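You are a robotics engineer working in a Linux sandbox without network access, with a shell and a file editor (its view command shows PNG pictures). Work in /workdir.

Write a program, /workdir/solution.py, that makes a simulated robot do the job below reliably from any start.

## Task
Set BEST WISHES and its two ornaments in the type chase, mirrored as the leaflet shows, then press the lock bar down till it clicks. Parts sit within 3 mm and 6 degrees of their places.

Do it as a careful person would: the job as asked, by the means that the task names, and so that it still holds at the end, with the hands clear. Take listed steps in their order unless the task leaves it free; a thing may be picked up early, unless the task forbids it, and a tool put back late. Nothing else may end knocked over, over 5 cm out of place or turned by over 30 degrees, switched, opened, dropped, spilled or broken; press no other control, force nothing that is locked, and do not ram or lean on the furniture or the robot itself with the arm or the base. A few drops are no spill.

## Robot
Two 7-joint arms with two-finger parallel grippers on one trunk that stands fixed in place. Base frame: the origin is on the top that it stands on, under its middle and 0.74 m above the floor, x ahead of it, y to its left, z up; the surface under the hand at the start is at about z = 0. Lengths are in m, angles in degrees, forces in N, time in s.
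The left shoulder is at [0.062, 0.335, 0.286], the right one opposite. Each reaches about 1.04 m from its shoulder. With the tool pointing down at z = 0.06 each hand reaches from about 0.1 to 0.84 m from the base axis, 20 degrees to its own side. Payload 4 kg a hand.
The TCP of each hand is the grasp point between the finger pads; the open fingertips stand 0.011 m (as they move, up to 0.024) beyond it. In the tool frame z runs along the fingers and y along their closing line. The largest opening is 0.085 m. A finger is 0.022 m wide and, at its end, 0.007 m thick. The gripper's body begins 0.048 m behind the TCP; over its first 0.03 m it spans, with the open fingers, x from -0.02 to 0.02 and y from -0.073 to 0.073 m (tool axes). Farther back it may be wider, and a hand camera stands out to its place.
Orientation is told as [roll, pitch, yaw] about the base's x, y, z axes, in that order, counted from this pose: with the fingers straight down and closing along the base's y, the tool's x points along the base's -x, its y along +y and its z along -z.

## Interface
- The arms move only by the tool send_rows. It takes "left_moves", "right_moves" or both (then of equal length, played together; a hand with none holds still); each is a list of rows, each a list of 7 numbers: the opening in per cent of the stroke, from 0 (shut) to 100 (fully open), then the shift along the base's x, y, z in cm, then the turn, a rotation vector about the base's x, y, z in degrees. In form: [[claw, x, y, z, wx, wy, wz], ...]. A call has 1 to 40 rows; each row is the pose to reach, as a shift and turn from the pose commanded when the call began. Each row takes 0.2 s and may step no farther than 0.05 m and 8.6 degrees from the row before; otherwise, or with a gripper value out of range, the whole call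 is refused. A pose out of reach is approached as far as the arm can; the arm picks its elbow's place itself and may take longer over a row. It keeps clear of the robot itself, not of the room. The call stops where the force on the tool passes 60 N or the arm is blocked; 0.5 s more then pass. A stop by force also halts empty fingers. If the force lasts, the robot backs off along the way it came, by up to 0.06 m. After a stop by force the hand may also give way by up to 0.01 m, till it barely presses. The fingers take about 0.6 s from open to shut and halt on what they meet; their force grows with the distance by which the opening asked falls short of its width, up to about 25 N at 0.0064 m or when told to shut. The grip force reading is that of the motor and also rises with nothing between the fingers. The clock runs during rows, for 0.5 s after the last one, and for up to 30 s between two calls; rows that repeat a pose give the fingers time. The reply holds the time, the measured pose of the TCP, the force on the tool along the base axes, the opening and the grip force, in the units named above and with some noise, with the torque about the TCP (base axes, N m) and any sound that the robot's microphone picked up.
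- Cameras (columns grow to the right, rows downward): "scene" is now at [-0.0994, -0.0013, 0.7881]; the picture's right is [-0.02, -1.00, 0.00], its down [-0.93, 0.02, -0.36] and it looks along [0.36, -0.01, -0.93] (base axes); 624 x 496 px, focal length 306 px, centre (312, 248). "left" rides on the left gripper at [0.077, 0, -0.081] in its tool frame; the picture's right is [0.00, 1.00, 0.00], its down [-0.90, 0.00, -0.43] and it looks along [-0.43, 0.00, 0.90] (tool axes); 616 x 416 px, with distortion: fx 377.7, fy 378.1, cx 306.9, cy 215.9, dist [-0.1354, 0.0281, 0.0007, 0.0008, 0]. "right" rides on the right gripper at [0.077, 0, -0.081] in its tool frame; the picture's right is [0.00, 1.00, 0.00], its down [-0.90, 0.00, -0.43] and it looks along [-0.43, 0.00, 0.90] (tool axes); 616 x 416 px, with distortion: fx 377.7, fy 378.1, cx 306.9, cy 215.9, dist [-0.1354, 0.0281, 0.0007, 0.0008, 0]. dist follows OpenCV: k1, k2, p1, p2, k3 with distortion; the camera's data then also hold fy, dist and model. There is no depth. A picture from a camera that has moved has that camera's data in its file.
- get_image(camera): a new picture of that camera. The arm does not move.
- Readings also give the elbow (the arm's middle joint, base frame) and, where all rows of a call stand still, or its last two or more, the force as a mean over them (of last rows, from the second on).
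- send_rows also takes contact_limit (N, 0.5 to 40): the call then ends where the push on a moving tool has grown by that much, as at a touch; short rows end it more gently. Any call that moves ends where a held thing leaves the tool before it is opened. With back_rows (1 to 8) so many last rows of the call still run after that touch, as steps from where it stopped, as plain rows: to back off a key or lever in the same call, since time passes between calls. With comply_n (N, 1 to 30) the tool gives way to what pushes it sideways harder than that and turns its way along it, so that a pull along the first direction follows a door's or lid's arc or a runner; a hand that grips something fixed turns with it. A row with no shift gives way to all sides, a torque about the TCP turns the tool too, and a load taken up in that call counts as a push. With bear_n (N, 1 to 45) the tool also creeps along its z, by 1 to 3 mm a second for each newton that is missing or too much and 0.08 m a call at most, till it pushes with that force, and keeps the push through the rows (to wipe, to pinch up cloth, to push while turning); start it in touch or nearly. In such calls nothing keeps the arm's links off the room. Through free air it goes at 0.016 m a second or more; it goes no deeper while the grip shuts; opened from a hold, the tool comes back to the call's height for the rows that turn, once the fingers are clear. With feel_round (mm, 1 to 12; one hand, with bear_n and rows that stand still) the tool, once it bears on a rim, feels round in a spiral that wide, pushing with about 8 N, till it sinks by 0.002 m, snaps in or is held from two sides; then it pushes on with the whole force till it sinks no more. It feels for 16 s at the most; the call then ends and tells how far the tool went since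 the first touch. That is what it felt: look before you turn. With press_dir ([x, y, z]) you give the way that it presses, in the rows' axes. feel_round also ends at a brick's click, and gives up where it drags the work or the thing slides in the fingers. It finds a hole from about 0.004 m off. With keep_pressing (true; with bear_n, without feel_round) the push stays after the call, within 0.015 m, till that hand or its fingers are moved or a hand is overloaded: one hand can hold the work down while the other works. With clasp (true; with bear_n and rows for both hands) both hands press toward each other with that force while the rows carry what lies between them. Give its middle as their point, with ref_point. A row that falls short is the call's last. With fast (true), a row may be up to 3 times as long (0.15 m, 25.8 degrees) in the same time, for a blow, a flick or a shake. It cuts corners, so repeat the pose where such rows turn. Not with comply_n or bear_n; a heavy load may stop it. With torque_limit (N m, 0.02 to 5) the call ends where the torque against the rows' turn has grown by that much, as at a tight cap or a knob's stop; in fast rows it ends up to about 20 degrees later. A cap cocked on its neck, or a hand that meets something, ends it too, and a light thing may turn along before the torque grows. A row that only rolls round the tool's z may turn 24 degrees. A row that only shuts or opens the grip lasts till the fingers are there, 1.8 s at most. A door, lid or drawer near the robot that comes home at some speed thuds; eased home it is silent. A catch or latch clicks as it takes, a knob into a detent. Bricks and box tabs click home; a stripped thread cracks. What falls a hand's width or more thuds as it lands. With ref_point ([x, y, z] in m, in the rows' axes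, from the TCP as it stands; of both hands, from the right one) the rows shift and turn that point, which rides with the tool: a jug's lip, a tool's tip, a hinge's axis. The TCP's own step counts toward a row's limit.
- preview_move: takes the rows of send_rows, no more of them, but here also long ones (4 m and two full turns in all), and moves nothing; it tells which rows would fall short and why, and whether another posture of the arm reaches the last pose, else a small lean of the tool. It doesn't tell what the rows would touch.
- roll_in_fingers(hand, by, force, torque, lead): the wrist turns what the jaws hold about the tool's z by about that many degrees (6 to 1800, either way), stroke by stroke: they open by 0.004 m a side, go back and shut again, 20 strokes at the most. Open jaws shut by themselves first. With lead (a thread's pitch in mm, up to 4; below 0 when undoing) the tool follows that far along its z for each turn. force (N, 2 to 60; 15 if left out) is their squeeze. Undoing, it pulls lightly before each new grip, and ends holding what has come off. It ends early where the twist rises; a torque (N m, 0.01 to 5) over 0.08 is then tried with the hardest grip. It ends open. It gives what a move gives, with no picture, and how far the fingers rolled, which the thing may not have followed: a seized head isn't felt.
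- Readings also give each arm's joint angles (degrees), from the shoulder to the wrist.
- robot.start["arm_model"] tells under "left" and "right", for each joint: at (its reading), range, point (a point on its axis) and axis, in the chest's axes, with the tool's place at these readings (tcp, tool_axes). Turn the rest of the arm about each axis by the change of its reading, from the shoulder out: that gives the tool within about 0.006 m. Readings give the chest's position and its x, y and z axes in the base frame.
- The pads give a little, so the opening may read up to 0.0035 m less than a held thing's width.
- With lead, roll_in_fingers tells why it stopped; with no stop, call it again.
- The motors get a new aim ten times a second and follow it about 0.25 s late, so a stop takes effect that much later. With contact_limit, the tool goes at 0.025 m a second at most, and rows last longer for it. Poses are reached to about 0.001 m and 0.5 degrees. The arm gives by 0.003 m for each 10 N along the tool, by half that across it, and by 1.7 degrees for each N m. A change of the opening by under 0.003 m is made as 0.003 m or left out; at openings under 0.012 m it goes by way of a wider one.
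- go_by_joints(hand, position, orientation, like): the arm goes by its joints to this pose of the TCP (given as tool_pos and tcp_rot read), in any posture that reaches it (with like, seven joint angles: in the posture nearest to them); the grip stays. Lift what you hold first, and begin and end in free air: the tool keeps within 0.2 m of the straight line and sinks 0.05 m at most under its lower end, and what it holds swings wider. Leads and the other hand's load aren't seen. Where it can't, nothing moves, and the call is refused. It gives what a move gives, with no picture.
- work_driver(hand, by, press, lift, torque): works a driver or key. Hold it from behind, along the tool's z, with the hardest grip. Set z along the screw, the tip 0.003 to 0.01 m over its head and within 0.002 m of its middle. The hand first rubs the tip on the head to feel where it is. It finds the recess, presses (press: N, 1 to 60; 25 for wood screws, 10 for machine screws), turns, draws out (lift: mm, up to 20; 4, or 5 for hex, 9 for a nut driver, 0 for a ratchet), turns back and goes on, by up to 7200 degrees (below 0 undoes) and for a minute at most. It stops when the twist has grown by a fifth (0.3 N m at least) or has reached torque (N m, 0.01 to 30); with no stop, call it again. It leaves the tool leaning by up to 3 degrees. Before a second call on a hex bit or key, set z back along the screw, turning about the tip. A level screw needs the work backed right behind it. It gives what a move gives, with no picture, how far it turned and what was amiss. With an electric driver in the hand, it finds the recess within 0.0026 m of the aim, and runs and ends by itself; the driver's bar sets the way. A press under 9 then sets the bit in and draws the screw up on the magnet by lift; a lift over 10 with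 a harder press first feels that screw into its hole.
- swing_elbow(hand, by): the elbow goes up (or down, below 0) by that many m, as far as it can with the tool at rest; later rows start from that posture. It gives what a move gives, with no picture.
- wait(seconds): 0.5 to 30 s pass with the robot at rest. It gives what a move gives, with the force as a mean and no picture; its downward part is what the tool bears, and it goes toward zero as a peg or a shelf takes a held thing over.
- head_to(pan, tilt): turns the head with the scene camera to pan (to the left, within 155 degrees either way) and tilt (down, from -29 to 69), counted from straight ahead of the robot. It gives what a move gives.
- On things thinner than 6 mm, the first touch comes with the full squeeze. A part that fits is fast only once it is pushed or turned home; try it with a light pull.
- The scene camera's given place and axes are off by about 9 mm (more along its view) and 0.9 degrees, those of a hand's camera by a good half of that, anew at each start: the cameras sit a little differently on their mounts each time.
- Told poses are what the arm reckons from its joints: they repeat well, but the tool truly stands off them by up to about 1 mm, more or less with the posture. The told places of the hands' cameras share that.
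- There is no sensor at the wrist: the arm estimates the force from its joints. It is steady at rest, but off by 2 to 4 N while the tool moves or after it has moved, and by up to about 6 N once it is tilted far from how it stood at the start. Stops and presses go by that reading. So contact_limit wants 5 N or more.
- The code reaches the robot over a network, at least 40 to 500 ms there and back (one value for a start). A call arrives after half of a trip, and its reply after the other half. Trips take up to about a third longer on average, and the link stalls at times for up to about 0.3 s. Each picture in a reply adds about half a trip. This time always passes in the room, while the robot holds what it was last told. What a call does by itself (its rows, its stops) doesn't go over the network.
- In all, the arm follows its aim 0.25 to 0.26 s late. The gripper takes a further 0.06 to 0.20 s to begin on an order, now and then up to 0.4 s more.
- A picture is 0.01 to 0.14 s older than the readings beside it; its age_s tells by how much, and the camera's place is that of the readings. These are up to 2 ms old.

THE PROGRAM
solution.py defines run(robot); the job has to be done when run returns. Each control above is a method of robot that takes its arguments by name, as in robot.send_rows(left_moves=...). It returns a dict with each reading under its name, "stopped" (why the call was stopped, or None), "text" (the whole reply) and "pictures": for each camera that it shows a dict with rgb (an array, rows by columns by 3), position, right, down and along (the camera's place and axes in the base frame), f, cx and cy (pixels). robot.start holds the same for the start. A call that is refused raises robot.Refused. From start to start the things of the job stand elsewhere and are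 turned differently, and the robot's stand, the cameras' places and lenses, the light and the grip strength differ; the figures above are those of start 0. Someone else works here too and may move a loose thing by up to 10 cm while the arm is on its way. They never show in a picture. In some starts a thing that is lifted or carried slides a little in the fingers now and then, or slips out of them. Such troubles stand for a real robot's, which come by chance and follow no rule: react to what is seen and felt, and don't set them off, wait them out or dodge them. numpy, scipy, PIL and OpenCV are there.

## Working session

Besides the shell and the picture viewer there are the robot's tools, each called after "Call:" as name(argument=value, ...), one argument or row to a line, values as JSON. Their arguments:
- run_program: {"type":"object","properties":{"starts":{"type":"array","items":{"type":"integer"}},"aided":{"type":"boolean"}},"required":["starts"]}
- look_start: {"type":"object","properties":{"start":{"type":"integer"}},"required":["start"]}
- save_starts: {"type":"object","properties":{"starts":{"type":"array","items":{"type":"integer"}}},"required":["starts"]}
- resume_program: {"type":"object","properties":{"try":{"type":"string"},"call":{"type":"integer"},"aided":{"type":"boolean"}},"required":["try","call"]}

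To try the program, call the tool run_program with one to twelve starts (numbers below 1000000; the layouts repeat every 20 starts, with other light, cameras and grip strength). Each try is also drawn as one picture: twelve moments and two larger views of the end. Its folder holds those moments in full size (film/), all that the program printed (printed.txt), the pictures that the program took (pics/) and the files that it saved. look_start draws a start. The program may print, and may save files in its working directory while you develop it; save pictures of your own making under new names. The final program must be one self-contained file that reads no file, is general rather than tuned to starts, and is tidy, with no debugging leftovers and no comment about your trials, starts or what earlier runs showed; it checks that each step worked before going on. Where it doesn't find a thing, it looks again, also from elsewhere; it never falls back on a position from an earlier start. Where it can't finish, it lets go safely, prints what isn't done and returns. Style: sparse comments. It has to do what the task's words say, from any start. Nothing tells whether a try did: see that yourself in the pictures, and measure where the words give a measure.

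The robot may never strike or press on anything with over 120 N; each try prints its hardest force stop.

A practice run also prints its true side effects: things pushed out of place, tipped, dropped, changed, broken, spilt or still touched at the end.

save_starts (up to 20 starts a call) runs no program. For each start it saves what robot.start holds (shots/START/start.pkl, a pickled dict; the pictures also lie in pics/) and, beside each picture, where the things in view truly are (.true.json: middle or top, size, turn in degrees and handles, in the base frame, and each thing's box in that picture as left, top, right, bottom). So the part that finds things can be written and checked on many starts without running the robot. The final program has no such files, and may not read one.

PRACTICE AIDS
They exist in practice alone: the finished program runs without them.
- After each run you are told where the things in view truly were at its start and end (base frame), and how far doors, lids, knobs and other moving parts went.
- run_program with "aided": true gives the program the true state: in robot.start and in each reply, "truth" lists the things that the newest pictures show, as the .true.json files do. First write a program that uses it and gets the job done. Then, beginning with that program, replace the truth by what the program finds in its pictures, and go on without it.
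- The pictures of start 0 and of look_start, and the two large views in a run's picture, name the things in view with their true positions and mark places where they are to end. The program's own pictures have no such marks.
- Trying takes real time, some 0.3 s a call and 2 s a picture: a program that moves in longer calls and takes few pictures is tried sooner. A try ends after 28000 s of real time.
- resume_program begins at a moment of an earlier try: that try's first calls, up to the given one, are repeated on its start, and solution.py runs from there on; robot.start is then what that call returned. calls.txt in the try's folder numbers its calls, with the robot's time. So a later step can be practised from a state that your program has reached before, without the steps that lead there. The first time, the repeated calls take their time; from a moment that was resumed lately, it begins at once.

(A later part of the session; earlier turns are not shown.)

```bash
cd /workdir; cat src/g_job.py
```

```text
# ---- the job ----

UPRIGHT, ANY_WAY = (-15, 0, 15), tuple(range(-180, 180, 15))
CARRY = 43
CALIBRATION = ((15, 0, 150, 0, 0), (0, 30, 125, 30, 0), (0, -30, 110, 65, 0), (25, -35, 120, -30, 0),
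               (0, 25, 110, -65, 0), (35, 0, 85, 0, 0), (-30, 0, 85, 0, 8))
ALL_ROUND = ((-65, 25, 0), (0, 25, 0), (65, 25, 0), (0, -110, -28))


def forme():
    """Every part in the order of setting, with its place in the chase."""
    places = []
    for y, kinds in ROWS:
        edges = ROW_START + np.cumsum([WIDTH[kind] for kind in kinds])
        places += [(kind, pose(edge - WIDTH[kind] / 2, y, FLOOR)) for kind, edge in zip(kinds, edges)]
    return places + [('bar', pose((ROW_END + CHANNEL_END) / 2, 0, FLOOR))]


class Job:
    def __init__(self, robot):
        self.robot, self.arms, self.arm = robot, [Arm(robot, 'right'), Arm(robot, 'left')], None
        self.chase, self.loose, self.done, self.homes = None, [], [], []
        self.source, self.misses = None, []

    def work(self):
        for arm in reversed(self.arms):
            here = arm.pose
            arm.go(pose(min(0, 330 - here[0, 3]), 0, max(0, 360 - here[2, 3])) @ here)
            arm.take_posture(PARK)
        self.find_chase()
        for arm in self.arms:
            self.use(arm)
            self.calibrate()
            for y in (80, 220, 360):
                self.survey(self.look_down_on(260, -arm.side * y), 260, -arm.side * y, UPRIGHT)
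        self.homes = [part.pose[:2, 3] for part in self.loose]
        side = 0
        for kind, place in forme():
            part = self.choose(kind, side)
            side = np.sign((part.pose - self.chase)[1, 3])
            self.set_part(part, place)
            self.done.append((kind, place))
        self.use(None)

    def use(self, arm):
        """Only one arm at a time is over the table."""
        if arm is not self.arm:
            if self.arm:
                self.arm.go(lifted(self.arm.pose, max(0, 150 - self.arm.pose[2, 3])))
                self.arm.take_posture(READY)
                self.arm.take_posture(PARK)
            self.arm = arm
            if arm:
                arm.take_posture(READY)

    # -- looking --

    def seated(self):
        return [box for kind, place in self.done for box in solids(kind, self.chase @ place)]

    def known(self):
        return self.seated() + [box for part in self.loose for box in solids(part.kind, part.pose)]

    def obstacles(self):
        return self.known() + chase_solids(self.chase)

    def look_down_on(self, x, y, opening=85):
        arm = self.arm
        poses = [pose(min(x, 330), y, 170, FACING) @ arm.tool(-arm.side * (50 - 4 * k), 0, 0, -arm.side * (18 - 3 * k))
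                 for k in range(13)]
        arm.travel(next(filter(arm.reaches, poses), poses[6]), opening=opening)
        return arm.look()

    def find_chase(self):
        for pan in (None, 25, -25):
            if pan:
                self.robot.head_to(pan=pan, tilt=65)
            view = View(self.robot.get_image(camera='scene')['pictures']['scene'])
            for score, T in matches(view, 'chase', pose(270, 0, 0, FACING), 400, tuple(range(-90, 90, 6)), 2):
                found = fit('chase', T, [view], (5, 5, 0, 0, 0, 5), (3, 2))
                if score > .65 and merit(found) > .6:
                    self.chase = found.pose
                    return
        raise Stuck('the chase is not to be seen')

    def search_chase(self, view, depth=1):
        """Looks for the chase round its last known place, either end first."""
        turns = (0,) if self.done else (0, 180)
        found = best(fit('chase', T @ pose(yaw=turn), [view], (8, 8, depth, .5, .5, 5), (12, 6, 3, 2), self.seated())
                     for _, T in matches(view, 'chase', self.chase, 130, tuple(range(-60, 61, 6)), 2) for turn in turns)
        if found and merit(found) > .65:
            self.chase = pose(*found.pose[:2, 3], 0, yaw_of(found.pose))
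            return found.pose

    def refind_chase(self):
        x, y = self.chase[:2, 3]
        for dx, dy in ((0, 0), (0, 90), (0, -90), (-70, 0), (70, 0)):
            if self.search_chase(self.look_down_on(x + dx, y + dy, None)) is not None:
                return
        raise Stuck('the chase is no longer to be seen')

    def track_chase(self, view, others=()):
        found = best(fit('chase', self.chase, [view], (3, 3, 1, .3, .3, 2), reaches, self.seated() + list(others))
                     for reaches in ((4, 3, 2), (12, 6, 3, 2)))
        if merit(found) > .65:
            self.chase = pose(*found.pose[:2, 3], 0, yaw_of(found.pose))
            return found.pose

    def calibrate(self):
        """Finds how the hand's camera sits on its mount from several views of the chase."""
        arm = self.arm
        for _ in range(3):
            arm.mount, traces, x = np.eye(4), [], np.zeros(9)
            for along, across, z, yaw, lean in CALIBRATION:
                above = pose(min(self.chase[0, 3], 300), self.chase[1, 3], 0, FACING + yaw)
                arm.go(above @ arm.tool(arm.side * along, across, z, lean), opening=85)
                view = arm.look()
                if traces:
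                    T = fit('chase', self.chase, [view], (8, 8, 5, .5, .5, 2), (16, 8, 4, 2)).pose
                else:
                    T, start = self.search_chase(view, 12), self.chase
                    if T is None:
                        break
                traces.append(Trace(view, 'chase', T, 2))

                def misses(v):
                    for trace in traces:
                        trace.view.mount = nudge(v[:6])
                    return np.concatenate([trace.miss(start @ pose(v[6], v[7], 0, v[8])) for trace in traces])

                weight = np.concatenate([trace.weight for trace in traces])
                for scale in (4, 1.5, .7):
                    x = solve(misses, weight, x, (6, 6, 10, .8, .8, .8, 15, 15, 3), scale)
                arm.mount, self.chase = nudge(x[:6]), start @ pose(x[6], x[7], 0, x[8])
            else:
                misses(x)
                if min(np.average(np.abs(t.miss(self.chase)) < 2, weights=t.weight + 1e-6) for t in traces) > .7:
                    arm.grey = np.median(view.sample(view.project(self.chase, plane(45, 5) + (0, 0, 15))), (0, 1))
                    return arm.find_pads([trace.view for trace in traces])
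            self.use(None)
            self.find_chase()
            self.use(arm)
        raise Stuck('the %s camera could not be calibrated on the chase' % arm.name)

    def survey(self, view, x, y, yaws):
        """Notes the upright parts in the view; gives those that were not known."""
        new = []
        for part in find_parts(view, pose(x, y, 3, FACING), 150, yaws):
            if all(apart(part.pose, box.pose) > 8 for box in self.seated()):
                others = [other for other in self.loose if apart(other.pose, part.pose) > 12]
                if len(others) == len(self.loose):
                    new.append(part)
                self.loose = others + [part]
        return new

    def take_arm_for(self, x, y):
        def reaches(arm):
            return arm.reaches(pose(x, y, 0, FACING) @ arm.tool(arm.side * 25, 0, CLEAR))

        self.use(max(self.arms, key=lambda arm: (reaches(arm), arm is self.arm)))

    def examine(self, kind, place):
        """Looks at a place from all round and tells how the part lies there."""
        self.take_arm_for(*place[:2])
        arm, views = self.arm, []
        for yaw, along, lean in ALL_ROUND:
            over = pose(min(place[0], 315), place[1], 0, FACING + yaw)
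            T = over @ arm.tool(arm.side * along, 0, CLEAR, arm.side * lean)
            if arm.reaches(T) and arm.travel(T, opening=85):
                views.append(arm.look())
        if len(views) > 1:
            self.track_chase(views[1])
            maps = [evidence(view, kind, arm.grey, self.known()) for view in views]
            score, part = fit_any_way(kind, place, views, maps, self.obstacles())
            if score > 1.15 and part.agree > .65:
                return part

    def seek(self, kind, near):
        """Looks for a part whose place is not known: round near, then all over the table."""
        grid = sorted(product((130, 270), range(-420, 421, 120)), key=lambda p: norm(p - near[:2, 3]))
        tried = []
        for x, y in [near[:2, 3], *grid]:
            self.take_arm_for(x, y)
            view, grey = self.look_down_on(x, y), self.arm.grey
            new = self.survey(view, x, y, ANY_WAY)
            unsure = [part for part in new if part.agree < .85 or part.pose[2, 3] > 8]
            self.loose = [part for part in self.loose if all(part is not other for other in unsure)]
            for part in new:
                if part.kind == kind and all(part is not other for other in unsure):
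                    self.loose = [other for other in self.loose if other is not part]
                    return part
            places = [(part.pose @ MIDDLE)[:3, 3] for part in unsure if part.kind == kind]
            places += list(blobs(view, evidence(view, kind, grey, self.known()), pose(x, y, 15), 130))
            for place in places:
                if place[0] < 375 and all(norm((place - other)[:2]) > 20 for other in tried):
                    tried.append(place)
                    part = self.examine(kind, place)
                    if part:
                        return part
        raise Stuck('%s is not to be found' % kind)

    def in_hand(self, view, kind, held):
        """The part's pose in the tool frame; it can only shift and turn in the plane of the pads."""
        T = self.arm.pose @ held
        found = best(fit(kind, T @ pose(z=-sunk), [view], (3, .7, 3, .3, 3, .5), (8, 4, 2)) for sunk in (0, 4, 8))
        return inv(self.arm.pose) @ found.pose if merit(found) > .35 else held

    # -- handling --

    def holding(self, kind):
        return abs(self.arm.opening - span(kind)) < 2

    def missed(self, hand):
        return sum(norm((hand - T)[:3, 3]) < 20 and norm(turn_of(inv(T) @ hand)) < 25 for T in self.misses)

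    def straight_ways(self, part, place):
        """Grasps with which the part can go right into the chase, the most upright for each arm."""
        kind, T, ways = part.kind, part.pose, []
        for arm in self.arms if T[2, 2] > .9 else ():
            for lean in sorted(range(-20, 21), key=abs):
                G = setting_grasp(arm, kind, lean)
                if all(arm.reaches(lifted(X @ G, h)) for X in (T, self.chase @ place) for h in (0, 45)):
                    room, opening = best_opening(T @ G, span(kind), self.obstacles())
                    if room > 1.2 and self.missed(T @ G) < 2:
                        ways.append((abs(lean) + 4 * (arm is not self.arm), Way(arm, G, span(kind), opening, None)))
                    break
        return [way for _, way in sorted(ways, key=lambda way: way[0])]

    def bare_mat(self, x, y):
        """How far it is from a place between the trays to the nearest thing."""
        to_trays = [norm(np.subtract(home, (x, y))) - 45 for home in self.homes]
        return min([distance((x, y, 10), box) for box in self.obstacles()] + to_trays)

    def roundabout_ways(self, part):
        """Grasps with which the part can be put down on the bare mat, lying better than it does."""
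        ys, spots = [home[1] for home in self.homes], []
        for x, y in sorted(product((130, 180, 230, 280), np.arange(min(ys), max(ys), 15)), key=lambda p: -self.bare_mat(*p)):
            if self.bare_mat(x, y) > 38 and all(norm(np.subtract(spot, (x, y))) > 45 for spot in spots):
                spots.append((x, y))
        T, obstacles, ways = part.pose, self.obstacles(), {arm: [] for arm in self.arms}
        near, on_bare_mat = nearby(obstacles, T[:3, 3], 130), self.bare_mat(*T[:2, 3]) > 20
        for (cost, G, width, opening), arm in product(any_grasps(part, near, on_bare_mat), self.arms):
            if not all(arm.reaches(X) for X in (T @ G, T @ G @ pose(z=-26), lifted(T @ G, 70))):
                continue
            cost += 80 * self.missed(T @ G) + 30 * (arm is not self.arm) + 20 * (1 + (T @ G)[2, 2])
            ends = ((cost + more + 2 * k, pose(*spot) @ hand) for more, hand in rests(arm, part.kind, G)
                    for k, spot in enumerate(spots))
            ends = (end for end in sorted(ends, key=lambda end: end[0])
                    if arm.reaches(end[1]) and arm.reaches(lifted(end[1], 70))
                    and clearance(apply(end[1], hand_points(width, 9)), obstacles) > 2)
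            ways[arm] += [(total, Way(arm, G, width, opening, rest)) for total, rest in islice(ends, 2)]
        ranked = sorted((sorted(found, key=lambda way: way[0]) for found in ways.values() if found), key=lambda f: f[0][0])
        return [way for found in ranked for _, way in found[:15]]

    def plan(self, part, place):
        for way in self.straight_ways(part, place):
            self.use(way.arm)
            hand = part.pose @ way.grasp
            if way.arm.can_follow(lifted(hand, 45), hand, self.chase @ place @ way.grasp):
                return way
        for way in self.roundabout_ways(part):
            self.use(way.arm)
            hand = part.pose @ way.grasp
            if way.arm.can_follow(*way.arm.route(hand @ pose(z=-26), CLEAR), hand, lifted(hand, 70),
                                  lifted(way.rest, 70), way.rest):
                return way
        raise Stuck('%s cannot be reached' % part.kind)

    def pick(self, part, way):
        """Grips the part and lifts it; gives its pose in the tool frame."""
        kind, T, arm, G = part.kind, part.pose, way.arm, way.grasp
        for _ in range(3):
            arm.travel(T @ G @ pose(z=-26), opening=way.opening)
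            view = arm.look()
            seen = best(fit(kind, X, [view], (3, 3, 3, *5 * np.abs(T[2, :3])), (5, 3, 2), self.obstacles())
                        for X in [T] + [X for _, X in matches(view, kind, T, 12, UPRIGHT, 1)])
            if merit(seen) < .5:
                if way.rest is None:
                    return None
                break
            shift, T = apart(T, seen.pose), seen.pose
            if shift < 4:
                break
        arm.go(T @ G @ pose(z=-20))
        arm.go(T @ G, step=4, contact_limit=8)
        if (inv(arm.pose) @ T @ G)[2, 3] < 4:
            arm.grip(0)
        if not (self.holding(kind) if way.rest is None else 8 < arm.opening < min(way.span + 5, way.opening - 2)):
            self.misses.append(T @ G)
            self.let_go(way.opening)
            return None
        self.source, held = arm.pose, inv(arm.pose) @ T
        held[1, 3] = inv(G)[1, 3]
        arm.go(lifted(arm.pose, max(CARRY - T[2, 3], 15) if way.rest is None else 70), step=15)
        return held

    def put_down(self, hand):
        arm = self.arm
        if arm.opening > 8 and arm.go(lifted(hand, 70), lifted(hand, 12), step=25):
            arm.go(lifted(hand, -2), step=3, contact_limit=6)

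    def align(self, kind, entry, held):
        """Brings the part to just over its place, by the chase and the part as one picture shows them."""
        arm, chase = self.arm, self.chase
        for height in (CARRY - FLOOR, FLOOR + 3.5):
            for _ in range(3):
                if not arm.go(chase @ lifted(entry, height) @ inv(held), step=25) or not self.holding(kind):
                    return None, held
                view = arm.look()
                held = self.in_hand(view, kind, held)
                chase = self.track_chase(view, solids(kind, arm.pose @ held))
                if chase is not None:
                    break
                self.refind_chase()
                chase, height = self.chase, CARRY - FLOOR
            else:
                raise Stuck('the chase cannot be made out')
        return chase, held

    def insert(self, kind, place, held):
        """Lowers the part into its slot, a block beside its place and then sideways against its neighbour."""
        arm = self.arm
        entry = place if kind == 'bar' else place @ pose(x=7)
        for dx, dy in ((0, 0), (0, 0), (.8, .9), (.8, -.9), (-.8, .9), (-.8, -.9)):
            chase, held = self.align(kind, entry, held)
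            if chase is None:
                return False

            def tool_at(X, height):
                return chase @ lifted(X, height) @ inv(held)

            def standing():
                return (inv(chase) @ arm.pose @ held)[2, 3] - FLOOR

            aim = entry @ pose(dx, dy)
            arm.go(tool_at(aim, FLOOR + 2), tool_at(aim, -.5), step=2, contact_limit=6)
            if 3 < standing() < FLOOR - 1.5:
                arm.go(tool_at(entry, -.5), step=2, contact_limit=12)
            if not self.holding(kind):
                return False
            if standing() < 3.5:
                if kind == 'bar':
                    self.press()
                else:
                    arm.go(tool_at(place @ pose(x=-1.5), max(standing(), 0) + .3), step=2.5, contact_limit=9)
                return True
            arm.go(lifted(arm.pose, FLOOR + 6 - standing()), step=5)
        raise Stuck('%s does not go into the chase' % kind)

    def clicked(self):
        return 'snap' in self.arm.heard or 'click' in self.arm.heard

    def press(self):
        for force in (18, 28, 40):
            if not self.clicked():
                self.arm.send([self.arm.pose] * 6, bear_n=force, press_dir=[0, 0, -1])

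    def let_go(self, opening):
        self.arm.grip(opening)
        self.arm.go(self.arm.pose @ pose(z=-35), step=15)
        self.source = None

    def in_place(self, view, kind, place):
        chase = self.track_chase(view, solids(kind, self.chase @ place))
        if chase is None:
            return False
        seen = fit(kind, chase @ place, [view], (3, 1, 2, 0, 0, 2), (6, 3, 2), solids('chase', chase) + self.seated())
        off = inv(chase @ place) @ seen.pose
        return merit(seen) > .55 and (np.abs(off[:3, 3]) < (1.6, 1.6, 2.5)).all() and abs(yaw_of(off)) < 3

    def is_set(self, kind, place):
        """Checks from where the hand is and, in doubt, from higher up."""
        if kind == 'bar' and not self.clicked():
            return False
        return (self.in_place(self.arm.look(), kind, place)
                or self.in_place(self.look_down_on(*(self.chase @ place)[:2, 3]), kind, place) or kind == 'bar')

    def choose(self, kind, side):
        """Of equal blocks it takes the nearest, from the two sides of the chase in turn."""
        parts = [part for part in self.loose if part.kind == kind]
        if not parts:
            return self.seek(kind, self.chase)
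        part = min(parts, key=lambda p: apart(p.pose, self.chase) + 1000 * (side * (p.pose - self.chase)[1, 3] > 0))
        self.loose = [other for other in self.loose if other is not part]
        return part

    def set_part(self, part, place):
        kind, self.misses = part.kind, []
        for _ in range(12):
            way = self.plan(part, place)
            held, last = self.pick(part, way), part.pose
            if held is not None:
                self.arm.heard = ''
                if way.rest is None:
                    inserted = self.holding(kind) and self.insert(kind, place, held)
                else:
                    inserted = self.put_down(way.rest)
                last = self.arm.pose @ held
                self.let_go(way.span + 9)
                if inserted and self.is_set(kind, place):
                    return
            part = self.seek(kind, last)
        raise Stuck('%s could not be set' % kind)

    def give_up(self):
        """Puts back what the hand holds and clears the table."""
        arm = self.arm
        if self.source is not None and arm.opening > 5:
            arm.go(lifted(arm.pose, 40))
            self.put_down(self.source)
            self.let_go(arm.opening + 9)
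        self.use(None)


def run(robot):
    job = Job(robot)
    try:
        job.work()
        print('The forme is set and the bar has clicked.')
    except (Stuck, robot.Refused) as trouble:
        left = [kind for kind, _ in forme()[len(job.done):]]
        print('Stopped: %s. Not done: %s.' % (trouble, ', '.join(left) or 'parking the arms'))
        try:
            job.give_up()
        except (Stuck, robot.Refused) as trouble:
            print('The arms could not be parked: %s' % trouble)
```

```bash
cd /workdir; cat dev/debug.py; cat dev/drop2.py; cat dev/common.py; ls runs/012_start1; grep -v PREVIEW runs/012_start1/log.txt | cut -c1-200 | tail -150
```

```text
# ======== development logging ========
import pickle as _pk, sys as _sys, time as _time
np.set_printoptions(precision=1, suppress=True, linewidth=220)
_LOG = open('log.txt', 'w'); _SHOTS = []; _KNOWN = []
def _log(*a): print(*a, file=_LOG, flush=True)
def _ps(T, sign=0): return '(%.1f %.1f %.1f|%.1f t%.1f)' % (*T[:3, 3], yaw_of(T), np.degrees(np.arccos(np.clip(T[2, 2] * (sign or np.sign(T[2, 2])), -1, 1))))
def _who(n=2):
    f = _sys._getframe(n); names = []
    while f and len(names) < 3:
        if f.f_code.co_name[0] not in '_<' and f.f_code.co_name not in ('run', 'work', 'go', 'travel'): names.append(f.f_code.co_name)
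        f = f.f_back
    return '<'.join(names)
_send = Arm.send
def _s(self, rows, **o):
    ok = _send(self, rows, **o); r = self.reading; e = (self.pose - rows[-1])[:3, 3]
    _log('   %.0f %s %s n%d' % (r['time'], _who(), _ps(self.pose), len(rows)), 'e', e, 'F', np.array(r[self.name + '_wrist_force']), 'w%.1f' % self.opening,
         [l[:110] for l in r['text'].split('\n') if not l.startswith(('left_', 'right_', 'chest', 'head', 'time', 'left joints', 'right joints'))] or '')
    return ok
Arm.send = _s
_look = Arm.look
def _l(self):
    r = self.robot.get_image(camera=self.name); p = r['pictures'][self.name]
    _SHOTS.append(dict(p, name=_who(), cam=self.name, T=self.pose, grey=self.grey, w=self.opening, mount=self.mount, truth=r.get('truth')))
    _log('   pic', len(_SHOTS) - 1, _who())
    for t in r.get('truth') or []:
        if not any(w in t['name'] for w in ('block', 'bar', 'chase', 'tray')): continue
        c = np.array(t['centre']) * 1e3; key = t['name']
        if not any(k == key and norm(c - o) < 2.5 for k, o in _KNOWN):
            if 'tray' not in key or any(k == key for k, o in _KNOWN): _log('   TRUTH', key, c, 'foot', t['foot_top_z'][0] * 1e3, 'yaw', t['yaw'], 'tilt', t['tilt'])
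            _KNOWN.append((key, c))
    return View(p, self.mount, fingers(self.pose, self.opening))
Arm.look = _l
_best = best
def best(fits):
    f = _best(fits)
    if f: _log('   fit', _who(), f.kind, _ps(f.pose), 'agree %.2f/%d' % (f.agree, f.edges))
    return f
_fit = fit
def fit(*a, **k):
    f = _fit(*a, **k)
    if _sys._getframe(1).f_code.co_name == 'in_place': _log('   placed', f.kind, _ps(inv(a[1]) @ f.pose), 'agree %.2f/%d' % (f.agree, f.edges))
    return f
def _wrap(name, after=None):
    g = getattr(Job, name)
    def h(self, *a, **k):
        if not after: _log(name.upper(), *[x for x in a if isinstance(x, str)], *[x.kind + _ps(x.pose, 1) for x in a if isinstance(x, Fit)])
        r = g(self, *a, **k)
        if after: _log(name.upper(), after(self, a, r))
        return r
    setattr(Job, name, h)
for _n in ('pick', 'seek', 'refind_chase', 'find_chase', 'give_up'): _wrap(_n)
_wrap('calibrate', lambda s, a, r: (s.arm.name, s.arm.mount[:3, 3], turn_of(s.arm.mount), s.arm.offset[:3, 3], _ps(s.chase)))
_wrap('survey', lambda s, a, r: ' '.join('%s%s%.2f' % (p.kind, _ps(p.pose), p.agree) for p in r))
_wrap('plan', lambda s, a, r: '%s span %.1f opening %.1f' % (r.arm.name, r.span, r.opening) + ('' if r.rest is None else ' ROUNDABOUT ' + _ps(a[0].pose @ r.grasp) + ' -> ' + _ps(r.rest) + ' part ' + _ps(r.rest @ inv(r.grasp), 1)))
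_faw = fit_any_way
def fit_any_way(kind, place, views, *a):
    sc, f = _faw(kind, place, views, *a); _log('EXAMINE', kind, place, len(views), 'views', _ps(f.pose, 1), 'mid', (f.pose @ pose(z=11.5))[:3, 3], 'score %.2f agree %.2f' % (sc, f.agree)); return sc, f
_cf = Arm.can_follow
def _c(self, *w):
    t = self.robot.preview_move(**self.moves(w))['text']
    if 'short' in t: _log('   PREVIEW', _ps(w[1]), _ps(w[-1]), t[:200])
    return 'short' not in t
Arm.can_follow = _c
_wrap('in_hand', lambda s, a, r: 'change ' + _ps(inv(a[2]) @ r))
_run = run
def run(robot):
    t = _time.time()
    for u in robot.start.get('truth', []):
        _KNOWN.append((u['name'], np.array(u.get('centre', [0, 0, 0])) * 1e3))
        if 'chase' in u['name']: _log('TRUECHASE', *np.array(u['centre'][:2]) * 1e3, u['yaw'])
    try: _run(robot)
    finally:
        _log('real', _time.time() - t)
        _SHOTS[:] = _SHOTS[:400]
        for p in _SHOTS: p['rgb'] = cv2.imencode('.png', p['rgb'])[1]
        _pk.dump(_SHOTS, open('shots.pkl', 'wb'))

# ======== stress test: parts dropped on purpose ========
_insert = Job.insert; _DROPPED = set(); _RNG = []
def _ins(self, kind, place, held):
    if not _RNG: _RNG.append(np.random.default_rng(int(abs(self.chase[0, 3] * 100))))
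    rng = _RNG[0]
    if len(self.done) not in _DROPPED:
        _DROPPED.add(len(self.done))
        if rng.random() < _P:
            arm = self.arm; here = arm.pose @ held; goal = self.chase @ lifted(place, 33)
            u = rng.choice([rng.uniform(.1, .7), rng.uniform(.7, 1)])
            X = here.copy(); X[:3, 3] += u * (goal - here)[:3, 3]
            v = rng.normal(size=3); v[2] = 0; v *= rng.choice([0, 10, 25]) / norm(v)
            X = lifted(X, 8 if v.any() else 0) @ nudge([0, 0, 0, *v])
            Y = X.copy(); Y[:3, 3] -= (goal - here)[:3, 3] / norm((goal - here)[:3, 3]) * 70
            arm.go(Y @ inv(held), step=25)
            d = (X - Y)[:3, 3] / 10
            arm.reading = self.robot.send_rows(**{arm.name + '_moves': [[0 if k < 2 else 100, *(d * k / 3.5).tolist(), 0, 0, 0] for k in range(1, 6)]})
            _log('DROP', kind, _ps(X)); arm.grip(0)
            return False
    return _insert(self, kind, place, held)
Job.insert = _ins
import sys; sys.path.insert(0,'/workdir/dev')
import sol; from sol import *; from data import load; from mont import mont; import pickle,time
np.set_printoptions(precision=2,suppress=True,linewidth=200)
def kind_of(n):
    if 'bar' in n: return 'bar'
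    if 'chase' in n: return 'chase'
    if 'block' not in n: return None
    return n.split()[1].upper() if 'letter' in n else n.split()[0]
def TP(t): return pose(t['centre'][0]*1e3,t['centre'][1]*1e3,t['foot_top_z'][0]*1e3,t['yaw'])
def mkview(p,s):
    T=p['T'].copy(); w=p['w']
    if w<1: T[:3,3]*=1000; w*=1000
    return View(p,np.load(f'/workdir/dev/mount_{s}_{p["cam"]}.npy'),fingers(T,w))
def draw(v,items,scale=2,crop=None):
    im=cv2.resize(np.clip(v.rgb*1.5,0,255).astype(np.uint8),None,fx=scale,fy=scale,interpolation=cv2.INTER_CUBIC)
    for kind,T,others in items:
        t=Trace(v,kind,T,2,others); m=t.miss(T)
        for uv,mm,st in zip(v.project(T,t.points),m,t.strength):
            cv2.circle(im,tuple(np.round((uv+.5)*scale-.5).astype(int)),1,(0,255,0) if abs(mm)<1.2 and st>(1.2 if kind=='chase' else 2) else (255,0,0),-1)
    if crop is not None:
        x,y=(np.array(crop[:2])*scale).astype(int); h=int(crop[2]*scale); im=cv2.copyMakeBorder(im,h,h,h,h,0)[y:y+2*h,x:x+2*h]
    return im
def shots(d):
    S=pickle.load(open(d+'/shots.pkl','rb'))
    for p in S: p['rgb']=cv2.imdecode(p['rgb'],1)
    return S
def view_of(p): return View(p,p['mount'],fingers(p['T'],p['w']))
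def recal(S,cam,tc):
    Q=[q for q in S if q['cam']==cam and 'calibrate' in q['name']][-7:]
    m=[q for q in S if q['cam']==cam and 'calibrate' not in q['name']][0]['mount']
    V=[View(q,m,fingers(q['T'],q['w'])) for q in Q]
    tr=[Trace(v,'chase',fit('chase',tc,[v],(8,8,5,.5,.5,2),(16,8,4,2)).pose,2) for v in V]
    def misses(v):
        for t in tr: t.view.mount=nudge(v[:6])
        return np.concatenate([t.miss(tc@pose(v[6],v[7],0,v[8])) for t in tr])
    w=np.concatenate([t.weight for t in tr]); x=np.zeros(9)
    for sc in (8,4,4,1.5,.7): x=solve(misses,w,x,(6,6,10,.8,.8,.8,15,15,3),sc)
    return nudge(x[:6]),tc@pose(x[6],x[7],0,x[8])
calls.txt
film
film.png
log.txt
pics
printed.txt
shots.pkl
side.pkl
solution.py
   fit track_chase<align<insert chase (271.0 100.1 0.2|-102.3 t0.0) agree 1.00/81
   353 align<insert<set_part (283.6 50.5 59.9|77.9 t0.2) n2 e [ 0.6 -0.3 -0.1] F [1.4 1.  0.2] w25.0 
   pic 57 align<insert<set_part
   TRUTH daisy ornament block [284.  54.  35.] foot 24.0 yaw -102.0 tilt 0
   fit in_hand<h<align daisy (284.5 52.3 24.3|-102.4 t0.2) agree 0.68/50
IN_HAND change (-0.1 -0.1 0.6|0.0 t0.2)
   fit track_chase<align<insert chase (270.9 100.0 0.3|-102.3 t0.0) agree 1.00/78
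   356 insert<set_part (282.9 51.3 46.7|77.9 t0.2) n10 e [-0.1  0.7  1.3] F [ 0.9  2.4 -0.4] w25.0 
   357 insert<set_part (284.6 57.8 46.7|77.9 t0.3) n5 e [-0.2 -1.1 -0.3] F [-1.2 -0.4 -0.6] w25.0 
   358 grip<let_go<set_part (284.7 58.7 46.4|78.4 t0.3) n1 e [ 0.1  0.9 -0.3] F [ 0.1  2.3 -4.2] w33.9 
   360 let_go<set_part (285.2 58.7 81.5|78.4 t0.3) n4 e [ 0.4 -0.2  0.1] F [-0.2  3.9 -3.9] w33.9 
   pic 58 is_set<set_part
   TRUTH daisy ornament block [285.  61.  22.] foot 10.0 yaw -102.0 tilt 0
   fit track_chase<in_place<is_set chase (270.9 100.0 0.2|-102.3 t0.1) agree 1.00/93
   placed daisy (0.3 0.1 0.6|-0.2 t0.0) agree 1.00/44
PLAN right span 25.0 opening 41.0
PICK S(325.4 303.8 3.0|-90.4 t0.0)
   362 pick<h<set_part (324.9 300.6 64.4|89.1 t0.4) n10 e [-0.5  0.3 -0.4] F [ 0.3  2.9 -2.6] w41.0 
   pic 59 pick<h<set_part
   fit pick<h<set_part S (325.6 304.4 4.0|-90.5 t0.0) agree 0.86/65
   364 pick<h<set_part (326.0 300.4 59.9|89.6 t0.4) n2 e [ 0.5 -0.5  0.1] F [-0.5  3.2 -3.5] w41.0 
   366 pick<h<set_part (325.3 301.1 39.5|89.7 t0.2) n7 e [-0.2  0.2 -0.3] F [ 0.9  3.9 -1.4] w41.0 
   367 grip<pick<h (325.4 301.1 39.5|89.7 t0.2) n1 e [0.1 0.  0. ] F [ 1.2  4.  -1.3] w25.4 
   368 pick<h<set_part (325.4 301.1 78.7|89.7 t0.2) n4 e [-0.  -0.   0.2] F [ 0.7  4.2 -2.7] w25.4 
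   370 align<insert<set_part (259.7 155.1 78.6|77.9 t0.3) n8 e [0.2 0.2 0.1] F [ 2.4  5.6 -1.6] w25.0 
   pic 60 align<insert<set_part
   TRUTH letter s block [260. 161.  53.] foot 41.0 yaw -102.0 tilt 1
   fit in_hand<h<align S (260.8 158.3 41.3|-102.4 t0.8) agree 0.67/57
IN_HAND change (-0.0 0.5 -1.8|-0.0 t0.7)
   fit track_chase<align<insert chase (270.3 99.9 0.3|-102.3 t0.0) agree 1.00/48
   371 align<insert<set_part (258.5 153.7 61.0|77.9 t0.7) n2 e [ 0.2 -0.7 -0.1] F [ 1.   3.1 -0.4] w25.0 
   pic 61 align<insert<set_part
   TRUTH letter s block [259. 160.  35.] foot 24.0 yaw -102.0 tilt 0
   fit in_hand<h<align S (259.7 157.9 24.3|-102.4 t0.4) agree 0.70/57
IN_HAND change (-0.5 -0.0 0.6|0.0 t0.2)
   fit track_chase<align<insert chase (270.4 99.9 0.3|-102.3 t0.0) agree 1.00/41
   374 insert<set_part (258.1 155.1 47.7|77.9 t0.4) n9 e [-0.2  1.   1.2] F [0.5 4.9 0.5] w25.0 
   375 insert<set_part (259.7 161.0 47.5|78.0 t0.3) n5 e [-0.4 -1.4 -0.5] F [-0.8  1.8  1.7] w25.0 
   376 grip<let_go<set_part (259.7 161.9 46.4|78.0 t0.3) n1 e [ 0.   0.9 -1.1] F [ 0.6  4.3 -2. ] w33.9 
   378 let_go<set_part (260.1 161.7 82.3|78.0 t0.3) n4 e [ 0.4 -0.   0.9] F [ 0.   1.  -4.2] w33.9 
   pic 62 is_set<set_part
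   TRUTH letter s block [260. 167.  22.] foot 10.0 yaw -102.0 tilt 0
   fit track_chase<in_place<is_set chase (270.3 100.0 0.3|-102.3 t0.0) agree 0.98/43
   placed S (-0.2 -0.1 0.7|0.0 t0.0) agree 1.00/56
SEEK E
   380 look_down_on<seek<h (270.4 49.8 169.5|90.2 t18.2) n6 e [ 0.2 -0.2 -0.5] F [-0.5  4.  -2.8] w85.0 
   pic 63 look_down_on<seek<h
SURVEY 
   385 look_down_on<seek<h (269.6 10.4 169.9|89.9 t18.2) n2 e [-0.4  0.4 -0.1] F [ 1.4  5.8 -2.2] w85.0 
   pic 64 look_down_on<seek<h
SURVEY 
   392 look_down_on<seek<h (269.5 129.7 169.9|90.1 t17.7) n4 e [-0.5 -0.3 -0.1] F [ 0.7  1.6 -0.2] w85.0 
   pic 65 look_down_on<seek<h
SURVEY 
   398 look_down_on<seek<h (130.3 9.6 170.0|90.0 t18.1) n6 e [ 0.3 -0.4  0. ] F [ 0.8  5.7 -1.5] w85.0 
   pic 66 look_down_on<seek<h
SURVEY 
   405 examine<seek<h (67.1 27.3 89.7|24.8 t0.3) n10 e [ 0.5  0.7 -0.3] F [ 0.2  2.9 -2.4] w85.0 
   pic 67 examine<seek<h
   408 examine<seek<h (44.6 39.9 90.5|87.3 t0.1) n10 e [ 0.6 -1.1  0.5] F [ 1.9  2.7 -1.7] w85.0 
   pic 68 examine<seek<h
   408 examine<seek<h (44.6 39.8 90.5|87.2 t0.1) n11 e [23.3 13.3  0.5] F [ 1.8  2.5 -1.7] w85.0 ["right hand out of reach, approached as far as the arm can: row 1 (row 1: the arm would meet the robot
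   pic 69 examine<seek<h
   fit track_chase<examine<seek chase (270.3 100.0 0.0|-102.3 t0.0) agree 0.00/0
EXAMINE E [44. 16. 15.] 3 views (34.7 18.2 24.0|15.3 t155.1) mid [34.4 23.1 13.5] score 1.24 agree 0.00
   411 look_down_on<seek<h (44.6 39.8 90.5|87.2 t0.1) n9 e [-225.4  149.8  -79.5] F [ 1.6  2.6 -1.7] w85.0 ["right hand out of reach, approached as far as the arm can: row 1 (row 1: the arm would meet
   pic 70 look_down_on<seek<h
SURVEY 
   417 look_down_on<seek<h (130.7 130.7 170.3|90.1 t18.1) n5 e [0.7 0.7 0.3] F [ 0.7  1.9 -1.4] w85.0 
   pic 71 look_down_on<seek<h
SURVEY 
   424 look_down_on<seek<h (269.8 249.5 169.1|90.1 t18.0) n6 e [-0.2 -0.5 -0.9] F [-0.3  3.3  0.2] w85.0 
   pic 72 look_down_on<seek<h
SURVEY 
   429 use<take_arm_for<examine (269.5 249.5 169.5|90.1 t18.1) n2 e [-0.3  0.   0.4] F [-0.1  3.8  0. ] w85.0 
   442 examine<seek<h (315.6 372.0 90.6|-89.9 t0.0) n14 e [0.6 1.  0.6] F [-1.8  0.1 -0.9] w85.0 
   pic 73 examine<seek<h
   445 examine<seek<h (337.7 384.7 89.7|-25.2 t0.2) n10 e [ 0.  -0.7 -0.3] F [-1.2  0.6  0. ] w85.0 
   pic 74 examine<seek<h
   448 examine<seek<h (316.0 477.6 93.3|-79.2 t24.0) n11 e [  1.  -28.4   3.3] F [-0.1  1.4 -1. ] w85.0 ['the left forearm leant on something, up to 50 N', 'hardest press of base, trunk or arm so far:
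   fit track_chase<examine<seek chase (270.3 100.0 0.0|-102.3 t0.0) agree 0.00/0
EXAMINE E [356. 396.  15.] 2 views (344.0 394.1 22.8|92.5 t129.7) mid [352.3 397.2  15.4] score 1.43 agree 0.19
   450 examine<seek<h (315.5 370.5 89.6|-89.7 t0.1) n5 e [ 0.5 -0.5 -0.4] F [-0.2 -0.4  1.3] w85.0 ['hardest press of base, trunk or arm so far: 49 N', 'stops so far: 1']
   pic 75 examine<seek<h
   453 examine<seek<h (337.2 385.6 89.3|-25.1 t0.2) n10 e [-0.5  0.2 -0.7] F [ 0.1 -1.2 -2.1] w85.0 ['hardest press of base, trunk or arm so far: 49 N', 'stops so far: 1']
   pic 76 examine<seek<h
   456 examine<seek<h (314.0 475.6 93.3|-78.5 t23.8) n11 e [ -1.  -30.4   3.3] F [0.8 1.1 0.2] w85.0 ['the left forearm leant on something, up to 45 N', 'hardest press of base, trunk or arm so far: 49
   fit track_chase<examine<seek chase (270.3 100.0 0.0|-102.3 t0.0) agree 0.00/0
EXAMINE E [320. 396.  15.] 2 views (317.9 394.1 23.1|89.1 t149.7) mid [322.  398.2  13.2] score 1.36 agree 0.23
   459 look_down_on<seek<h (248.0 301.0 120.7|-82.4 t21.7) n15 e [118.  311.  -49.3] F [-0.1  0.8 -1.1] w85.0 ['left hand out of reach, approached as far as the arm can: row 6 (row 6: joint 4 at its e
   pic 77 look_down_on<seek<h
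SURVEY 
   464 use<take_arm_for<seek (248.0 301.3 150.1|-82.4 t21.6) n2 e [0.  0.3 0.1] F [ 2.   0.2 -1.4] w85.0 ['hardest press of base, trunk or arm so far: 49 N', 'stops so far: 2']
   481 look_down_on<seek<h (130.5 249.5 169.8|90.0 t17.9) n8 e [ 0.5 -0.5 -0.2] F [ 0.9  2.5 -1.9] w85.0 ['hardest press of base, trunk or arm so far: 49 N', 'stops so far: 2']
   pic 78 look_down_on<seek<h
SURVEY 
   486 examine<seek<h (129.6 249.3 169.9|90.0 t18.0) n5 e [129.6  -4.7  79.9] F [ 1.7  2.1 -4.6] w85.0 ['right hand out of reach, approached as far as the arm can: row 1 (row 1: the arm would meet the
   pic 79 examine<seek<h
   490 look_down_on<seek<h (270.1 -230.1 169.3|90.1 t18.2) n14 e [ 0.1 -0.1 -0.7] F [-0.8  3.4 -0.8] w85.0 ['hardest press of base, trunk or arm so far: 49 N', 'stops so far: 2']
   pic 80 look_down_on<seek<h
SURVEY 
   496 use<take_arm_for<seek (270.3 -229.9 169.2|90.1 t18.1) n2 e [ 0.2  0.2 -0.1] F [-0.7  3.6 -0.7] w85.0 ['hardest press of base, trunk or arm so far: 49 N', 'stops so far: 2']
   510 look_down_on<seek<h (130.3 -130.0 170.3|-89.8 t17.9) n6 e [ 0.3 -0.   0.3] F [ 1.5  1.4 -0.4] w85.0 ['hardest press of base, trunk or arm so far: 49 N', 'stops so far: 2']
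   pic 81 look_down_on<seek<h
SURVEY 
   520 look_down_on<seek<h (224.6 282.9 169.8|-90.4 t17.6) n17 e [ -45.4 -187.1   -0.2] F [ 0.1 -0.4  0.3] w85.0 ['the left upper arm leant on something, up to 50 N', 'hardest press of base, trunk or 
   pic 82 look_down_on<seek<h
SURVEY 
   526 look_down_on<seek<h (212.2 307.2 169.3|-90.9 t16.6) n7 e [  82.2 -162.8   -0.7] F [1.  0.1 0.8] w85.0 ['the left upper arm leant on something, up to 67 N', 'hardest press of base, trunk or arm 
   pic 83 look_down_on<seek<h
SURVEY 
   532 examine<seek<h (194.6 324.9 161.0|-90.9 t17.6) n8 e [ 152.6 -147.1   71. ] F [ 0.1 -0.5 -1.6] w85.0 ['left hand out of reach, approached as far as the arm can: row 1 (row 1: joint 4 at its end 
   pic 84 examine<seek<h
   533 use<take_arm_for<examine (194.5 324.8 161.0|-90.9 t17.6) n2 e [-0.1 -0.1  0. ] F [ 0.1 -0.5 -1.7] w85.0 ['hardest press of base, trunk or arm so far: 63 N', 'stops so far: 4']
   551 examine<seek<h (172.4 259.1 144.9|48.6 t0.2) n11 e [ 77.8 -95.4  54.9] F [ 3.   1.6 -2. ] w85.0 ["right hand out of reach, approached as far as the arm can: row 7 (row 7: the arm would meet the
   pic 85 examine<seek<h
   552 examine<seek<h (172.3 258.9 145.0|48.7 t0.2) n7 e [ 100.3 -110.1   55. ] F [ 1.7  2.1 -2.8] w85.0 ["right hand out of reach, approached as far as the arm can: row 1 (row 1: the arm would meet t
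   pic 86 examine<seek<h
   553 examine<seek<h (172.4 259.0 145.0|48.7 t0.2) n16 e [123.1 -95.5  55. ] F [ 1.9  2.2 -2.7] w85.0 ["right hand out of reach, approached as far as the arm can: row 1 (row 1: the arm would meet the
   pic 87 examine<seek<h
   554 examine<seek<h (171.2 259.0 144.7|49.2 t0.4) n8 e [99.2 25.  54.7] F [ 2.2  3.7 -0.6] w85.0 ["right hand out of reach, approached as far as the arm can: row 1 (row 1: the arm would meet the rob
   pic 88 examine<seek<h
   fit track_chase<examine<seek chase (269.8 100.0 0.2|-102.3 t0.0) agree 1.00/70
EXAMINE E [ 72. 344.  15.] 4 views (20.4 312.4 40.9|71.1 t126.6) mid [ 17.3 321.1  34.1] score 2.19 agree 0.00
   557 use<take_arm_for<seek (171.2 258.5 149.8|49.2 t0.4) n2 e [ 0.  -0.5 -0.2] F [ 1.7  3.  -4.8] w85.0 ['hardest press of base, trunk or arm so far: 63 N', 'stops so far: 4']
   570 look_down_on<seek<h (269.6 -249.7 170.7|-89.6 t18.2) n6 e [-0.4  0.3  0.7] F [ 0.2  1.3 -1.1] w85.0 ['hardest press of base, trunk or arm so far: 63 N', 'stops so far: 4']
   pic 89 look_down_on<seek<h
SURVEY 
   575 look_down_on<seek<h (129.7 -249.5 169.6|-90.4 t17.7) n5 e [-0.3  0.5 -0.4] F [0.9 1.  0.9] w85.0 ['hardest press of base, trunk or arm so far: 63 N', 'stops so far: 4']
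   pic 90 look_down_on<seek<h
SURVEY 
   581 look_down_on<seek<h (270.7 -370.0 169.4|-89.7 t17.9) n6 e [ 0.7 -0.  -0.6] F [ 0.2 -0.2  1.3] w85.0 ['hardest press of base, trunk or arm so far: 63 N', 'stops so far: 4']
   pic 91 look_down_on<seek<h
SURVEY 
   587 look_down_on<seek<h (190.3 -370.2 170.0|-89.8 t18.1) n5 e [60.3 -0.2 -0. ] F [ 2.4  0.5 -2.1] w85.0 ["left hand out of reach, approached as far as the arm can: row 3 (row 3: the arm would meet 
   pic 92 look_down_on<seek<h
SURVEY 
   592 examine<seek<h (190.4 -370.2 170.0|-89.8 t18.1) n10 e [213.  -39.6  80. ] F [ 2.6  0.5 -2.3] w85.0 ["left hand out of reach, approached as far as the arm can: row 1 (row 1: the arm would meet t
   pic 93 examine<seek<h
   593 examine<seek<h (190.4 -370.2 170.0|-89.8 t18.1) n7 e [190.4 -25.2  80. ] F [ 2.6  0.5 -2.2] w85.0 ["left hand out of reach, approached as far as the arm can: row 1 (row 1: the arm would meet th
   pic 94 examine<seek<h
   593 examine<seek<h (190.4 -370.2 170.0|-89.8 t18.1) n10 e [167.7 -39.6  80. ] F [ 2.6  0.5 -2.2] w85.0 ["left hand out of reach, approached as far as the arm can: row 1 (row 1: the arm would meet t
   pic 95 examine<seek<h
   594 examine<seek<h (190.4 -370.2 170.0|-89.8 t18.1) n8 e [ 190.4 -160.2   80. ] F [ 2.5  0.5 -2.3] w85.0 ["left hand out of reach, approached as far as the arm can: row 1 (row 1: the arm would meet
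   pic 96 examine<seek<h
   fit track_chase<examine<seek chase (269.8 100.0 0.0|-102.3 t0.0) agree 0.00/0
EXAMINE E [   0. -320.   15.] 4 views (8.2 -330.6 14.0|58.4 t78.1) mid [  -2.9 -328.6   16.3] score 1.84 agree 0.00
GIVE_UP
   598 use<give_up<h (190.4 -370.2 170.0|-89.8 t18.1) n2 e [ 0. -0.  0.] F [ 2.6  0.5 -2.2] w85.0 ['hardest press of base, trunk or arm so far: 63 N', 'stops so far: 4']
real 397.1660273075104
```

```bash
cd /workdir; grep -E "^(SURVEY|PICK|SEEK|PLAN|CALIB|DROP|EXAM)|TRUTH letter e" runs/012_start1/log.txt | cut -c1-330 | head -70
```

```text
CALIBRATE ('right', array([-2. , -2.7,  3.7]), array([-0.2,  0.1, -0.1]), array([-2.3,  0.6, -0.2]), '(270.6 99.9 0.0|-102.3 t0.0)')
SURVEY 
SURVEY T(255.7 304.8 4.4|-90.3 t0.0)1.00 I(255.5 251.1 2.7|-89.9 t0.0)1.00 E(325.7 250.7 4.0|-90.1 t0.0)0.92 S(326.1 304.9 3.2|-90.1 t0.0)0.92
SURVEY S(325.4 358.1 3.7|-90.2 t0.0)0.99 B(255.2 358.4 6.8|-90.0 t0.0)0.89
CALIBRATE ('left', array([ 1.3, -4.4,  6.7]), array([-0.5,  0.3, -0.1]), array([ 1.3,  0.2, -0.1]), '(269.3 101.4 0.0|-102.1 t0.0)')
SURVEY heart(324.1 -176.2 3.0|-90.3 t0.0)1.00 H(253.9 -176.1 3.0|-89.9 t0.0)1.00
SURVEY daisy(324.4 -231.0 3.0|-90.1 t0.0)1.00 W(254.2 -230.8 5.7|-90.0 t0.0)1.00 S(254.1 -281.1 2.9|-89.9 t0.0)0.97 E(324.2 -281.1 3.7|-90.0 t0.0)0.90 bar(289.1 -325.8 2.6|-90.0 t0.0)1.00
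SURVEY 
PLAN left span 25.0 opening 41.0
PICK heart(324.8 -175.3 1.6|-90.0 t0.0)
DROP heart (309.4 68.9 42.9|-90.2 t0.0)
SEEK heart
SURVEY 
EXAMINE heart [331.6   8.4  15. ] 4 views (320.4 8.9 11.1|62.7 t90.0) mid [331.9   8.7  11.1] score 2.57 agree 0.97
PLAN left span 25.0 opening 41.0 ROUNDABOUT (331.9 8.7 39.4|179.0 t0.0) -> (130.0 -83.2 39.1|-90.0 t0.0) part (130.0 -94.7 10.8|90.0 t90.0)
PICK heart(320.4 8.9 11.1|62.7 t90.0)
SEEK heart
SURVEY 
EXAMINE heart [130.  -85.9  15. ] 3 views (130.1 -95.9 10.7|-163.6 t90.0) mid [130.2 -84.4  10.7] score 2.65 agree 1.00
PLAN right span 25.0 opening 41.0 ROUNDABOUT (130.3 -68.8 29.3|89.6 t40.0) -> (134.8 152.8 27.1|105.0 t50.0) part (130.0 170.8 0.0|-75.0 t0.0)
PICK heart(130.1 -95.9 10.7|-163.6 t90.0)
SEEK heart
SURVEY heart(130.4 169.0 4.4|104.8 t0.0)1.00
PLAN right span 21.7 opening 37.7 ROUNDABOUT (130.4 169.0 36.3|-165.2 t0.0) -> (130.0 -84.2 31.9|15.0 t0.0) part (130.0 -84.2 0.0|-75.0 t0.0)
PICK heart(130.4 169.0 4.4|104.8 t0.0)
SEEK heart
SURVEY heart(130.9 -85.3 1.7|-75.2 t0.0)0.93
PLAN right span 25.0 opening 41.0
PICK heart(130.9 -85.3 1.7|-75.2 t0.0)
PLAN right span 25.0 opening 41.0
PICK T(255.0 304.7 4.9|-90.5 t0.0)
PLAN left span 25.0 opening 41.0
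PICK S(253.9 -280.2 3.4|-90.6 t0.0)
PLAN left span 25.0 opening 41.0
PICK E(324.2 -280.2 2.9|-89.2 t0.0)
   TRUTH letter e block [292.  94.  55.] foot 43.0 yaw -102.0 tilt 1
   TRUTH letter e block [292.  94.  36.] foot 24.0 yaw -102.0 tilt 2
   TRUTH letter e block [293. 101.  22.] foot 10.0 yaw -102.0 tilt 0
PLAN right span 25.0 opening 41.0
PICK B(255.2 358.4 6.8|-90.0 t0.0)
PLAN right span 25.0 opening 41.0
PICK daisy(324.5 -229.5 1.6|-90.5 t0.0)
PLAN right span 25.0 opening 41.0
PICK S(325.4 303.8 3.0|-90.4 t0.0)
SEEK E
SURVEY 
SURVEY 
SURVEY 
SURVEY 
EXAMINE E [44. 16. 15.] 3 views (34.7 18.2 24.0|15.3 t155.1) mid [34.4 23.1 13.5] score 1.24 agree 0.00
SURVEY 
SURVEY 
SURVEY 
EXAMINE E [356. 396.  15.] 2 views (344.0 394.1 22.8|92.5 t129.7) mid [352.3 397.2  15.4] score 1.43 agree 0.19
EXAMINE E [320. 396.  15.] 2 views (317.9 394.1 23.1|89.1 t149.7) mid [322.  398.2  13.2] score 1.36 agree 0.23
SURVEY 
SURVEY 
SURVEY 
SURVEY 
SURVEY 
SURVEY 
EXAMINE E [ 72. 344.  15.] 4 views (20.4 312.4 40.9|71.1 t126.6) mid [ 17.3 321.1  34.1] score 2.19 agree 0.00
SURVEY 
SURVEY 
SURVEY 
SURVEY 
EXAMINE E [   0. -320.   15.] 4 views (8.2 -330.6 14.0|58.4 t78.1) mid [  -2.9 -328.6   16.3] score 1.84 agree 0.00
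```

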